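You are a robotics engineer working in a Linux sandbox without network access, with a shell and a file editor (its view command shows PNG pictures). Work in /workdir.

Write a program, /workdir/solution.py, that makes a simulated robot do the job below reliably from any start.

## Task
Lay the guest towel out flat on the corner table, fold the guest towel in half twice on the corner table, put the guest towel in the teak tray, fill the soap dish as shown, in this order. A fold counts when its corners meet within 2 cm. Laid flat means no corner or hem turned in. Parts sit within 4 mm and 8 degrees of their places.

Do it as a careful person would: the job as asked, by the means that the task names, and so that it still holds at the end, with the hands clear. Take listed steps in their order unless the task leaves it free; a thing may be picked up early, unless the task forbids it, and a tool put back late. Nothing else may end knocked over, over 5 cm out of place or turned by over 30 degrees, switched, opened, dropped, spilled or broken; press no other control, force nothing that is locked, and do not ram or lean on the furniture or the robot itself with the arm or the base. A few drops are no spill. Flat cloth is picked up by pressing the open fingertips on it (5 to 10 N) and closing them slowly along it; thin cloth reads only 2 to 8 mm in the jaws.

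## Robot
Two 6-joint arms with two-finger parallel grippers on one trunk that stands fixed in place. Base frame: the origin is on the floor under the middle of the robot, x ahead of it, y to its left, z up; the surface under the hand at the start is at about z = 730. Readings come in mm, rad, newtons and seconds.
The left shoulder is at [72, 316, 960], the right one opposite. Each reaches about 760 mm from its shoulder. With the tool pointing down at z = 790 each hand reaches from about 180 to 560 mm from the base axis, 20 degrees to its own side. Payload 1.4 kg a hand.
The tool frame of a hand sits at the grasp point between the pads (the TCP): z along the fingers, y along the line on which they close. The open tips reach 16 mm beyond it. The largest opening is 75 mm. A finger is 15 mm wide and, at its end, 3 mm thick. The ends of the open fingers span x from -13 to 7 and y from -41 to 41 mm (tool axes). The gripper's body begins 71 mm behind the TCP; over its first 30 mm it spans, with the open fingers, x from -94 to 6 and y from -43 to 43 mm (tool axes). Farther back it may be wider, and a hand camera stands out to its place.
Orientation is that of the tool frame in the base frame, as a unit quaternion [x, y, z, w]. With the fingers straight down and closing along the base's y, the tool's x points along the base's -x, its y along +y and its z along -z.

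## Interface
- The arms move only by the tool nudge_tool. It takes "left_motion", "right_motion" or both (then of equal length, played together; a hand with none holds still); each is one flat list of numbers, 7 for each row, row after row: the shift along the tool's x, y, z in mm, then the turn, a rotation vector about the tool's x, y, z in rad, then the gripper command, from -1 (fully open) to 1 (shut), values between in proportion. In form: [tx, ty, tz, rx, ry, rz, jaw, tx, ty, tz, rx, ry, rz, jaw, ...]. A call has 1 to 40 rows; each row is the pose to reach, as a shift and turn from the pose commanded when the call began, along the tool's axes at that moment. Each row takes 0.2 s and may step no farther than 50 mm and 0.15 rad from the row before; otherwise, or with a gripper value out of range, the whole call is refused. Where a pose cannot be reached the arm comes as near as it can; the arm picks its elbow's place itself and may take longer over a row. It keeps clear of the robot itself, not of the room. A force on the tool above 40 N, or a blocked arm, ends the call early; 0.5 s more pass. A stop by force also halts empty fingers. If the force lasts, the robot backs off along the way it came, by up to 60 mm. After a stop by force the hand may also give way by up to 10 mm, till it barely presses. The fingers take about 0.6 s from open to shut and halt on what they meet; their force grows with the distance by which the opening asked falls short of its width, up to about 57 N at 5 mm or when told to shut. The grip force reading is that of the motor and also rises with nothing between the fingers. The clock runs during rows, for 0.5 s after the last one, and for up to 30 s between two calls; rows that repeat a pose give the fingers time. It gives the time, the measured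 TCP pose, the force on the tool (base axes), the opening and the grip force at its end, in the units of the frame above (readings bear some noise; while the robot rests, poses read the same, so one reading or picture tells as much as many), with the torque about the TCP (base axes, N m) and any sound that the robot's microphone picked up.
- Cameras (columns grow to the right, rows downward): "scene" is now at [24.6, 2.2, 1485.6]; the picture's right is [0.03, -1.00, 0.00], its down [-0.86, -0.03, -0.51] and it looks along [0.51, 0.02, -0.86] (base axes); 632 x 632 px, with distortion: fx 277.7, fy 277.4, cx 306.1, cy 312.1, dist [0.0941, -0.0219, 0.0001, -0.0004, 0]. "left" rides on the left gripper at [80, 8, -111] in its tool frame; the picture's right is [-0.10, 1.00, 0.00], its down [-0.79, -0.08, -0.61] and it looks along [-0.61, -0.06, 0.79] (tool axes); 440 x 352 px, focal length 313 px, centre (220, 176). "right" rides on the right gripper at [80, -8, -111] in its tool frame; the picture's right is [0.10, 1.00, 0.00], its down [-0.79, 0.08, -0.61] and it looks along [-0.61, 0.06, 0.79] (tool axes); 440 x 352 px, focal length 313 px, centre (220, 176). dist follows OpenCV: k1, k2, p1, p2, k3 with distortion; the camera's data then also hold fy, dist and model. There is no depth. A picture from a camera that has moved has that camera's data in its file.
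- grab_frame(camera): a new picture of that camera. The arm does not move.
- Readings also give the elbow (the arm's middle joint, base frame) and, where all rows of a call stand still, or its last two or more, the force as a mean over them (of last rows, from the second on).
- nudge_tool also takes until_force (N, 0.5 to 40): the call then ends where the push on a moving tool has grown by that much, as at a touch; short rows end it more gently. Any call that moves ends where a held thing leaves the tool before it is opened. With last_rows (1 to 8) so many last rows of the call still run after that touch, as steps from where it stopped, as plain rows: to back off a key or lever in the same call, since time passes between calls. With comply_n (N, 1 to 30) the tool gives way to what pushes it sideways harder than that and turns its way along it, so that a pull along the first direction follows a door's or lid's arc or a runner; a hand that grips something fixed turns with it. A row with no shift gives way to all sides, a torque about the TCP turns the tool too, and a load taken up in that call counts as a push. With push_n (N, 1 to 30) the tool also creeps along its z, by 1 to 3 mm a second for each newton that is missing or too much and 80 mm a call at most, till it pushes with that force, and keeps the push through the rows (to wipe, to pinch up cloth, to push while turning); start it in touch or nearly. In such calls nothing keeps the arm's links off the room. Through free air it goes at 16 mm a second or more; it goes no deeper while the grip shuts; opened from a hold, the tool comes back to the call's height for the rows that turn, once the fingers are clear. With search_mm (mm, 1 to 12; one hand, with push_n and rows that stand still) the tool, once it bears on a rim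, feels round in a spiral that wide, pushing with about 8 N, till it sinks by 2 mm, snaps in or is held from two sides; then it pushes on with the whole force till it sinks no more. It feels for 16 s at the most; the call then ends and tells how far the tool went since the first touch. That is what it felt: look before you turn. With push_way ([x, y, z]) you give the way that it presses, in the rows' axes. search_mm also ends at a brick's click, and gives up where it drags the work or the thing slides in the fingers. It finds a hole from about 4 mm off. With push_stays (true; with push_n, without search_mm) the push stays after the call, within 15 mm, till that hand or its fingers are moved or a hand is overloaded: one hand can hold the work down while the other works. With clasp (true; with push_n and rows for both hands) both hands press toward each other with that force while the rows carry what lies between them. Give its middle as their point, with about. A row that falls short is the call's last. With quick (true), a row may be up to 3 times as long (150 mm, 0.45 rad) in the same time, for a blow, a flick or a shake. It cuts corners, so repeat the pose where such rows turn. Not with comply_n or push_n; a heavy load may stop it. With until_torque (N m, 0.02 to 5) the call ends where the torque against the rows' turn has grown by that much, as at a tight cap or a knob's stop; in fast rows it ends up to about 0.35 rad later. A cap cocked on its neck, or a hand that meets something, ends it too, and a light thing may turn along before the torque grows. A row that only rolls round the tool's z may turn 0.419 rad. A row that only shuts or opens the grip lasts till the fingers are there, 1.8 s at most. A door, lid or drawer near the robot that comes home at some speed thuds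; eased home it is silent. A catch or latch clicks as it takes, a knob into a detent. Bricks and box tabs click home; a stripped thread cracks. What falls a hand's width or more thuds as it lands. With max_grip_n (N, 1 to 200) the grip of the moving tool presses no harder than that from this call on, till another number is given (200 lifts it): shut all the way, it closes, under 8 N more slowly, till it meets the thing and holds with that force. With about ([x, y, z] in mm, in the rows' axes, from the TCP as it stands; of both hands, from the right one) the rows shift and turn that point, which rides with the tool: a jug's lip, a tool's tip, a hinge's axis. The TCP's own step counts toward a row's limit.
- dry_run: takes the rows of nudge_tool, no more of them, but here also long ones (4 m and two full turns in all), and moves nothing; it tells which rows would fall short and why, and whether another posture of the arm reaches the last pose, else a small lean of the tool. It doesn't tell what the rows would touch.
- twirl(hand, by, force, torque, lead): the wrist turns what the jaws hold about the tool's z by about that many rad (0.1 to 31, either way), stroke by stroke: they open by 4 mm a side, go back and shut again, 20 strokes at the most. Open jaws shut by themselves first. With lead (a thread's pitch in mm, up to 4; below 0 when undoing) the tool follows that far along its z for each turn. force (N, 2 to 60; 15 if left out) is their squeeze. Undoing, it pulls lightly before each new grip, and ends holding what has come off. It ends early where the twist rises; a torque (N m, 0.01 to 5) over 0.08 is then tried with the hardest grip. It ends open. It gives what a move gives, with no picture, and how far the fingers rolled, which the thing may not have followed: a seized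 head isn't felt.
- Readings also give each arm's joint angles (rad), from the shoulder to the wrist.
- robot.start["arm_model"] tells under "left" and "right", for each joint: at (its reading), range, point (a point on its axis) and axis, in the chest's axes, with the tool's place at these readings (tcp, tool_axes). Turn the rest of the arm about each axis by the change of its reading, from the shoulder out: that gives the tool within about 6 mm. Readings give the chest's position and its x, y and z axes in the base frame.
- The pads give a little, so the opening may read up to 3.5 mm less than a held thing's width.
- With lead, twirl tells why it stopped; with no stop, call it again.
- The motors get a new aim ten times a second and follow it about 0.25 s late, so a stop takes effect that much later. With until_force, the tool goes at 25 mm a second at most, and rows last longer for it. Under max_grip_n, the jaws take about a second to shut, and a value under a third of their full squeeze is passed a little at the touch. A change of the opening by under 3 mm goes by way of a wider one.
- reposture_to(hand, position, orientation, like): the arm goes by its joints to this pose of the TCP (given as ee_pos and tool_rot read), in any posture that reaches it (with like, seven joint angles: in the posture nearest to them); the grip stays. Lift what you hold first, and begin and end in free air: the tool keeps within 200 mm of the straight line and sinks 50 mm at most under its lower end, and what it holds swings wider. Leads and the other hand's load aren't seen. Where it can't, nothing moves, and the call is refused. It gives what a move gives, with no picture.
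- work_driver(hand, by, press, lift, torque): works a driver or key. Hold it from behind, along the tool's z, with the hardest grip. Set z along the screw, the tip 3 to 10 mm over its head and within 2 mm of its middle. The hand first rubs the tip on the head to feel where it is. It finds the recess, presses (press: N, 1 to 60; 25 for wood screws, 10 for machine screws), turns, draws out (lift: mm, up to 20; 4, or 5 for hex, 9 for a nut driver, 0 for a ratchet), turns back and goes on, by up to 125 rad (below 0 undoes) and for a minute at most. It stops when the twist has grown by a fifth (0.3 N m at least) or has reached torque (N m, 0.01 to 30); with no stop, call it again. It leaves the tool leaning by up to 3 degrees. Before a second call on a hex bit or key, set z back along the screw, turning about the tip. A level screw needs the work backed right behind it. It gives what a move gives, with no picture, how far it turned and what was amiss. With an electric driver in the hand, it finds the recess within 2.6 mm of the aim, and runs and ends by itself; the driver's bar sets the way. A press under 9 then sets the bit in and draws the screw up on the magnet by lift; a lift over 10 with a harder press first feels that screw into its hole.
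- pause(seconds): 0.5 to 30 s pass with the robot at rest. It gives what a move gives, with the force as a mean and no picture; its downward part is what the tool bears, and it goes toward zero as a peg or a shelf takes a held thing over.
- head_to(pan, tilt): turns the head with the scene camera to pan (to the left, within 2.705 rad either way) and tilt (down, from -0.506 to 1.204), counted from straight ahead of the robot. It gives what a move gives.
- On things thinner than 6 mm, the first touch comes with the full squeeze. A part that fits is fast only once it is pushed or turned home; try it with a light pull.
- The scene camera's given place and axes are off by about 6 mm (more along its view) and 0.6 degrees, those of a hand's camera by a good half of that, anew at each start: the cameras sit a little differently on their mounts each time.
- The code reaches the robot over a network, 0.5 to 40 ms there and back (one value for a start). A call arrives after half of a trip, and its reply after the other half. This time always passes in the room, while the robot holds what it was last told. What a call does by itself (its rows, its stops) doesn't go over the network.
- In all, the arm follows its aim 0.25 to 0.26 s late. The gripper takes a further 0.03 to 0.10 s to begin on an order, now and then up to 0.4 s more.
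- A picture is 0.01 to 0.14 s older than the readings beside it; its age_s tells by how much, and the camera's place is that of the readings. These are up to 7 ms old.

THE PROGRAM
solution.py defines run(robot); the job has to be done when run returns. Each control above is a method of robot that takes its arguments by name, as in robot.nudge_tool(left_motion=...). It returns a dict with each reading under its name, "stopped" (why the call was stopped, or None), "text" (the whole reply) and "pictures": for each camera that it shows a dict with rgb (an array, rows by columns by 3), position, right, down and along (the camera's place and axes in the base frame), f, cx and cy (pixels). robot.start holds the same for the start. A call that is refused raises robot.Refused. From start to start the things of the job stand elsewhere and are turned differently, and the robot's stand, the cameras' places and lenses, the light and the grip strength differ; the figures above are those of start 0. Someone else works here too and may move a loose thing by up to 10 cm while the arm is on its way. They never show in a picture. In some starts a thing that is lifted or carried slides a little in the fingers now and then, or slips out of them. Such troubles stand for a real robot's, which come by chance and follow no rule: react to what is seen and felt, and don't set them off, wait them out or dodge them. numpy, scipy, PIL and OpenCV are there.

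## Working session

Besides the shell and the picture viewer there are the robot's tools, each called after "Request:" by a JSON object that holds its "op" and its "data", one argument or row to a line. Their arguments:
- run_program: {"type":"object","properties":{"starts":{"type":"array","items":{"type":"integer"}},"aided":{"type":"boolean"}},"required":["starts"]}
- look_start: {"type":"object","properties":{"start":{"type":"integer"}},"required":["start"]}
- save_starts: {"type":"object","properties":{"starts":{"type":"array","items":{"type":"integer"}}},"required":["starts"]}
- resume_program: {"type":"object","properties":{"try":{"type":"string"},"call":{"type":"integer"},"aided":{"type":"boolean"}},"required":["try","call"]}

Start 0 reads:
time_s: 0.0
left_ee_pos: [186.3, 533.3, 997.8]
left_tool_rot: [-0.001, 1.0, 0.006, -0.003]
left_ft_force: [0.2, 0.6, -0.6]
left_torque: [-0.02, 0.02, 0.03]
left_finger_gap: 75.1
left_finger_force: 0.0
left_joint angles: [-0.934, 0.059, 0.0, 1.695, 1.381, 1.583, -0.932]
left_elbow: [81.0, 327.9, 1224.0]
right_ee_pos: [271.5, -0.1, 975.6]
right_tool_rot: [-0.003, 1.0, -0.001, -0.003]
right_ft_force: [-0.9, -0.3, 0.3]
right_torque: [0.04, 0.02, -0.01]
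right_finger_gap: 75.1
right_finger_force: 0.0
right_joint angles: [0.864, 0.49, 0.0, 1.232, 1.424, 1.569, 0.86]
right_elbow: [154.0, -190.2, 1193.0]
chest position: [0.2, 0.1, 960.1]
chest axes: [[1.0, 0.0, 0.0], [0.0, 1.0, 0.0], [0.0, 0.0, 1.0]]
head pan, tilt: [0.031, 1.031]
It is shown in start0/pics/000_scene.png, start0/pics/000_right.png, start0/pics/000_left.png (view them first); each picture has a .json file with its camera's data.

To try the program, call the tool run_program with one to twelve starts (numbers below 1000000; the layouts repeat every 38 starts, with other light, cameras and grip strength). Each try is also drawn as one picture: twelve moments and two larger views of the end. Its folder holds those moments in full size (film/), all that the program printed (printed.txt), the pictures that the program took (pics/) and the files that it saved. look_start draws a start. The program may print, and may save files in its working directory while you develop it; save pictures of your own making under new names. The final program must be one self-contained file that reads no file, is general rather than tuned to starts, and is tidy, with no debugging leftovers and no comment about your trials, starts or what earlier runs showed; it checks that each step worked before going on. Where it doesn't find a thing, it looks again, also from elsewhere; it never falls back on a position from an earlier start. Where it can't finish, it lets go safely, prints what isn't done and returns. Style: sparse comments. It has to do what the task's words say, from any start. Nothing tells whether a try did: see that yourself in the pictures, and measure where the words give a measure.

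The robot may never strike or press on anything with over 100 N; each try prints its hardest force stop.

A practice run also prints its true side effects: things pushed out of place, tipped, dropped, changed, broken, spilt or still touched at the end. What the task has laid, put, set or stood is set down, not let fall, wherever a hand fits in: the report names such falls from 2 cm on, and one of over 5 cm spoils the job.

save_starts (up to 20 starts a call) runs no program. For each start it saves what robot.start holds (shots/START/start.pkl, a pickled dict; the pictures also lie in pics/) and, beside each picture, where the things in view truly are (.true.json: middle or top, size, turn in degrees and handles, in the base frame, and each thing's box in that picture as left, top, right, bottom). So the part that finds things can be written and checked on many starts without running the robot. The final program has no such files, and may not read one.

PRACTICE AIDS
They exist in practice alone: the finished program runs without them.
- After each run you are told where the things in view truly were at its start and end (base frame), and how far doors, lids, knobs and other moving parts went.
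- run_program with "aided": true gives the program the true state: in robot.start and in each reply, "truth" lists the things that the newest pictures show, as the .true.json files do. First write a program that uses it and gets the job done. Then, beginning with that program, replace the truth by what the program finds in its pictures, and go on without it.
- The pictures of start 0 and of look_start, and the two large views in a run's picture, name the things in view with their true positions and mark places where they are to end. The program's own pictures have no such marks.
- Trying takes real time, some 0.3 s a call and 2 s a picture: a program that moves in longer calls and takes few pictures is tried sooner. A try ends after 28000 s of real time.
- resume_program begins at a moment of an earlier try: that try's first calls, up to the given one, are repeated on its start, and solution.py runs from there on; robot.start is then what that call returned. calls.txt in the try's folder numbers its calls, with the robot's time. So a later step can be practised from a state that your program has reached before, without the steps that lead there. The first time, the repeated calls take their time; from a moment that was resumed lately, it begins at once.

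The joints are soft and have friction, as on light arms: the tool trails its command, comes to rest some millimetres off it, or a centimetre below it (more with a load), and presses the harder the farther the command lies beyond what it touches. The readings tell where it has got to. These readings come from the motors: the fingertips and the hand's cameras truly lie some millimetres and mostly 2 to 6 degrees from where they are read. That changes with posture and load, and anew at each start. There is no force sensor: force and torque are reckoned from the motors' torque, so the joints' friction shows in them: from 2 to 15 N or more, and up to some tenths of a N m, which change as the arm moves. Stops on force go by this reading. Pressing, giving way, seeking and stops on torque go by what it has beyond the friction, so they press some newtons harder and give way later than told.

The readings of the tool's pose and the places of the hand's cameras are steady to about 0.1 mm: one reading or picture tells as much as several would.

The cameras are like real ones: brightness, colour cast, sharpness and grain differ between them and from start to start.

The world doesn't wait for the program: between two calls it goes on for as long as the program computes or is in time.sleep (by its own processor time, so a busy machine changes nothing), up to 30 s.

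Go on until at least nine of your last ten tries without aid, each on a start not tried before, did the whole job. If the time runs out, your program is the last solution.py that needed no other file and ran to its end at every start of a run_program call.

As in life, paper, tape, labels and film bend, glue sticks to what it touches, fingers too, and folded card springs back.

```bash
cd /workdir && ls -laR . | head -50 && cat start0/pics/*.json && nproc && free -g && python3 -c "import cv2, scipy, numpy; print(cv2.__version__, scipy.__version__, numpy.__version__)"; pip list 2>/dev/null
```

```text
.:
total 16
drwxr-xr-x  4 agent agent 4096 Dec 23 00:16 .
drwxr-xr-x 22 root  root  4096 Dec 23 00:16 ..
drwxr-xr-x  2 agent agent 4096 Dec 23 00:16 pics
drwxr-xr-x  3 agent agent 4096 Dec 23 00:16 start0

./pics:
total 8
drwxr-xr-x 2 agent agent 4096 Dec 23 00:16 .
drwxr-xr-x 4 agent agent 4096 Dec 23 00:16 ..

./start0:
total 12
drwxr-xr-x 3 agent agent 4096 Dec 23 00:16 .
drwxr-xr-x 4 agent agent 4096 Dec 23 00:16 ..
drwxr-xr-x 2 agent agent 4096 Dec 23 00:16 pics

./start0/pics:
total 960
drwxr-xr-x 2 agent agent   4096 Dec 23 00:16 .
drwxr-xr-x 3 agent agent   4096 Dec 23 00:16 ..
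-rw-r--r-- 1 agent agent    195 Jan  1  1970 000_left.json
-rw-r--r-- 1 agent agent 231857 Jan  1  1970 000_left.png
-rw-r--r-- 1 agent agent    195 Jan  1  1970 000_right.json
-rw-r--r-- 1 agent agent 200865 Jan  1  1970 000_right.png
-rw-r--r-- 1 agent agent    269 Jan  1  1970 000_scene.json
-rw-r--r-- 1 agent agent 523508 Jan  1  1970 000_scene.png
{"position": [106.1, 540.3, 1108.7], "right": [0.0961, 0.9953, 0.0123], "down": [0.7897, -0.0838, 0.6078], "along": [0.6059, -0.0486, -0.794], "f": 313.0, "cx": 220.0, "cy": 176.0, "age_s": 0.05}{"position": [191.6, -8.6, 1086.6], "right": [-0.1017, 0.9948, -0.0008], "down": [0.7889, 0.0811, 0.6092], "along": [0.606, 0.0613, -0.7931], "f": 313.0, "cx": 220.0, "cy": 176.0, "age_s": 0.037}{"position": [24.6, 2.2, 1485.6], "right": [0.031, -0.9995, 0.0], "down": [-0.8576, -0.0266, -0.5136], "along": [0.5133, 0.0159, -0.858], "f": 277.7, "cx": 306.1, "cy": 312.1, "fy": 277.4, "dist": [0.0941, -0.0219, 0.0001, -0.0004, 0], "model": "radial", "age_s": 0.02}2
               total        used        free      shared  buff/cache   available
Mem:               3           0           3           0           0           3
Swap:              0           0           0
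4.12.0 1.16.1 2.3.5
```

View /workdir/start0/pics/000_scene.png

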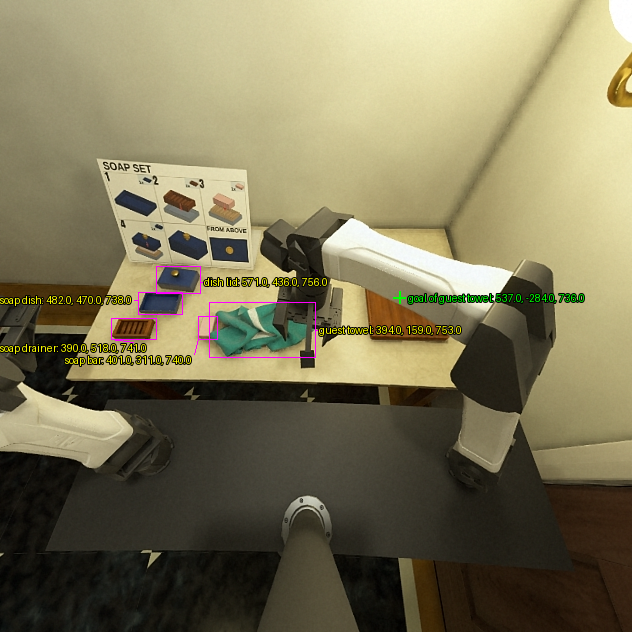

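View /workdir/start0/pics/000_right.png

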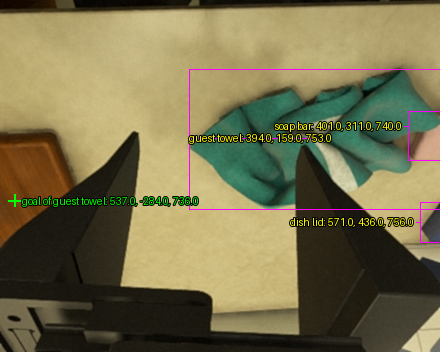

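View /workdir/start0/pics/000_left.png

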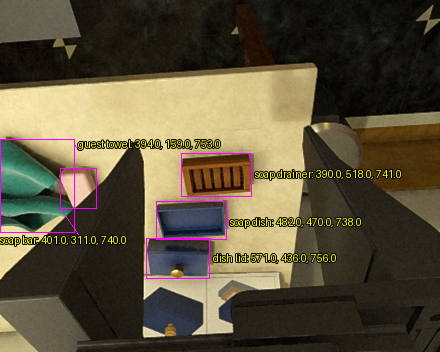

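Request:
{"op": "save_starts", "data": {
  "starts": [0,1,2,3,4,5,6,7,8,9,10,11,12,13,14,15,16,17,18,19]
}}

```text
shots/0: start.pkl, pics/000_scene.true.json, pics/000_right.true.json, pics/000_left.true.json
shots/1: start.pkl, pics/000_scene.true.json, pics/000_right.true.json, pics/000_left.true.json
shots/2: start.pkl, pics/000_scene.true.json, pics/000_right.true.json, pics/000_left.true.json
shots/3: start.pkl, pics/000_scene.true.json, pics/000_right.true.json, pics/000_left.true.json
shots/4: start.pkl, pics/000_scene.true.json, pics/000_right.true.json, pics/000_left.true.json
shots/5: start.pkl, pics/000_scene.true.json, pics/000_right.true.json, pics/000_left.true.json
shots/6: start.pkl, pics/000_scene.true.json, pics/000_right.true.json, pics/000_left.true.json
shots/7: start.pkl, pics/000_scene.true.json, pics/000_right.true.json, pics/000_left.true.json
shots/8: start.pkl, pics/000_scene.true.json, pics/000_right.true.json, pics/000_left.true.json
shots/9: start.pkl, pics/000_scene.true.json, pics/000_right.true.json, pics/000_left.true.json
shots/10: start.pkl, pics/000_scene.true.json, pics/000_right.true.json, pics/000_left.true.json
shots/11: start.pkl, pics/000_scene.true.json, pics/000_right.true.json, pics/000_left.true.json
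shots/12: start.pkl, pics/000_scene.true.json, pics/000_right.true.json, pics/000_left.true.json
shots/13: start.pkl, pics/000_scene.true.json, pics/000_right.true.json, pics/000_left.true.json
shots/14: start.pkl, pics/000_scene.true.json, pics/000_right.true.json, pics/000_left.true.json
shots/15: start.pkl, pics/000_scene.true.json, pics/000_right.true.json, pics/000_left.true.json
shots/16: start.pkl, pics/000_scene.true.json, pics/000_right.true.json, pics/000_left.true.json
shots/17: start.pkl, pics/000_scene.true.json, pics/000_right.true.json, pics/000_left.true.json
shots/18: start.pkl, pics/000_scene.true.json, pics/000_right.true.json, pics/000_left.true.json
shots/19: start.pkl, pics/000_scene.true.json, pics/000_right.true.json, pics/000_left.true.json
```

```bash
cd /workdir && ls -R shots | head -40; cat shots/0/pics/*.true.json
```

```text
shots:
0
1
10
11
12
13
14
15
16
17
18
19
2
3
4
5
6
7
8
9

shots/0:
pics
start.pkl

shots/0/pics:
000_left.json
000_left.png
000_left.true.json
000_right.json
000_right.png
000_right.true.json
000_scene.json
000_scene.png
000_scene.true.json

shots/1:
pics
start.pkl
{"time_s": 0.0, "things": [{"name": "guest towel", "centre": [394.0, 159.0, 753.0], "corners": [[441.0, 293.0, 743.0], [308.0, 235.0, 740.0], [408.0, -13.0, 733.0], [448.0, 28.0, 748.0]], "top_z": 818.0, "own_corners": [[406.0, 263.0, 733.0], [361.0, 106.0, 733.0], [408.0, -13.0, 733.0], [460.0, 275.0, 733.0]], "lies_open": 0.24, "box": [0, 139, 74, 232]}, {"name": "corner table", "top": [545.0, 80.0, 730.0], "size": [1130.0, 590.0], "yaw": -90.0}, {"name": "vanity tray", "top": [537.0, -284.0, 736.0], "size": [208.0, 308.0], "yaw": -89.0}, {"name": "soap drainer", "centre": [390.0, 518.0, 741.0], "size": [96.0, 56.0, 22.0], "yaw": -89.0, "tilt": 0, "foot_top_z":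 [730.0, 752.0], "box": [181, 153, 251, 196]}, {"name": "soap bar", "centre": [401.0, 311.0, 740.0], "size": [68.0, 40.0, 21.0], "yaw": 179.0, "tilt": 0, "foot_top_z": [730.0, 751.0], "box": [60, 168, 96, 208]}, {"name": "dish lid", "centre": [571.0, 436.0, 756.0], "size": [107.0, 67.0, 53.0], "yaw": -97.0, "tilt": 0, "foot_top_z": [730.0, 783.0], "box": [146, 238, 209, 278]}, {"name": "soap dish", "centre": [482.0, 470.0, 738.0], "size": [107.0, 67.0, 17.0], "yaw": -90.0, "tilt": 0, "foot_top_z": [730.0, 747.0], "box": [156, 201, 226, 239]}]}{"time_s": 0.0, "things": [{"name": "guest towel", "centre": [394.0, 159.0, 753.0], "corners": [[441.0, 293.0, 743.0], [308.0, 235.0, 740.0], [408.0, -13.0, 733.0], [448.0, 28.0, 748.0]], "top_z": 818.0, "own_corners": [[406.0, 263.0, 733.0], [361.0, 106.0, 733.0], [408.0, -13.0, 733.0], [460.0, 275.0, 733.0]], "lies_open": 0.24, "box": [189, 69, 440, 209]}, {"name": "corner table", "top": [545.0, 80.0, 730.0], "size": [1130.0, 590.0], "yaw": -90.0}, {"name": "vanity tray", "top": [537.0, -284.0, 736.0], "size": [208.0, 308.0], "yaw": -89.0}, {"name": "soap drainer", "centre": [390.0, 518.0, 741.0], "size": [96.0, 56.0, 22.0], "yaw": -89.0, "tilt": 0, "foot_top_z": [730.0, 752.0]}, {"name": "soap bar", "centre": [401.0, 311.0, 740.0], "size": [68.0, 40.0, 21.0], "yaw": 179.0, "tilt": 0, "foot_top_z": [730.0, 751.0], "box": [408, 111, 440, 160]}, {"name": "dish lid", "centre": [571.0, 436.0, 756.0], "size": [107.0, 67.0, 53.0], "yaw": -97.0, "tilt": 0, "foot_top_z": [730.0, 783.0], "box": [420, 202, 440, 242]}, {"name": "soap dish", "centre": [482.0, 470.0, 738.0], "size": [107.0, 67.0, 17.0], "yaw": -90.0, "tilt": 0, "foot_top_z": [730.0, 747.0]}]}{"time_s": 0.0, "things": [{"name": "guest towel", "centre": [394.0, 159.0, 753.0], "corners":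 [[441.0, 293.0, 743.0], [308.0, 235.0, 740.0], [408.0, -13.0, 733.0], [448.0, 28.0, 748.0]], "top_z": 818.0, "own_corners": [[406.0, 263.0, 733.0], [361.0, 106.0, 733.0], [408.0, -13.0, 733.0], [460.0, 275.0, 733.0]], "lies_open": 0.24, "box": [209, 302, 315, 357]}, {"name": "corner table", "top": [545.0, 80.0, 730.0], "size": [1130.0, 590.0], "yaw": -90.0}, {"name": "vanity tray", "top": [537.0, -284.0, 736.0], "size": [208.0, 308.0], "yaw": -89.0}, {"name": "soap drainer", "centre": [390.0, 518.0, 741.0], "size": [96.0, 56.0, 22.0], "yaw": -89.0, "tilt": 0, "foot_top_z": [730.0, 752.0], "box": [111, 318, 156, 339]}, {"name": "soap bar", "centre": [401.0, 311.0, 740.0], "size": [68.0, 40.0, 21.0], "yaw": 179.0, "tilt": 0, "foot_top_z": [730.0, 751.0], "box": [198, 316, 217, 339]}, {"name": "dish lid", "centre": [571.0, 436.0, 756.0], "size": [107.0, 67.0, 53.0], "yaw": -97.0, "tilt": 0, "foot_top_z": [730.0, 783.0], "box": [156, 266, 200, 293]}, {"name": "soap dish", "centre": [482.0, 470.0, 738.0], "size": [107.0, 67.0, 17.0], "yaw": -90.0, "tilt": 0, "foot_top_z": [730.0, 747.0], "box": [138, 292, 182, 314]}]}
```

Request:
{"op": "save_starts", "data": {
  "starts": [20,21,22,23,24,25,26,27,28,29,30,31,32,33,34,35,36,37]
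}}

```text
shots/20: start.pkl, pics/000_scene.true.json, pics/000_right.true.json, pics/000_left.true.json
shots/21: start.pkl, pics/000_scene.true.json, pics/000_right.true.json, pics/000_left.true.json
shots/22: start.pkl, pics/000_scene.true.json, pics/000_right.true.json, pics/000_left.true.json
shots/23: start.pkl, pics/000_scene.true.json, pics/000_right.true.json, pics/000_left.true.json
shots/24: start.pkl, pics/000_scene.true.json, pics/000_right.true.json, pics/000_left.true.json
shots/25: start.pkl, pics/000_scene.true.json, pics/000_right.true.json, pics/000_left.true.json
shots/26: start.pkl, pics/000_scene.true.json, pics/000_right.true.json, pics/000_left.true.json
shots/27: start.pkl, pics/000_scene.true.json, pics/000_right.true.json, pics/000_left.true.json
shots/28: start.pkl, pics/000_scene.true.json, pics/000_right.true.json, pics/000_left.true.json
shots/29: start.pkl, pics/000_scene.true.json, pics/000_right.true.json, pics/000_left.true.json
shots/30: start.pkl, pics/000_scene.true.json, pics/000_right.true.json, pics/000_left.true.json
shots/31: start.pkl, pics/000_scene.true.json, pics/000_right.true.json, pics/000_left.true.json
shots/32: start.pkl, pics/000_scene.true.json, pics/000_right.true.json, pics/000_left.true.json
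shots/33: start.pkl, pics/000_scene.true.json, pics/000_right.true.json, pics/000_left.true.json
shots/34: start.pkl, pics/000_scene.true.json, pics/000_right.true.json, pics/000_left.true.json
shots/35: start.pkl, pics/000_scene.true.json, pics/000_right.true.json, pics/000_left.true.json
shots/36: start.pkl, pics/000_scene.true.json, pics/000_right.true.json, pics/000_left.true.json
shots/37: start.pkl, pics/000_scene.true.json, pics/000_right.true.json, pics/000_left.true.json
```

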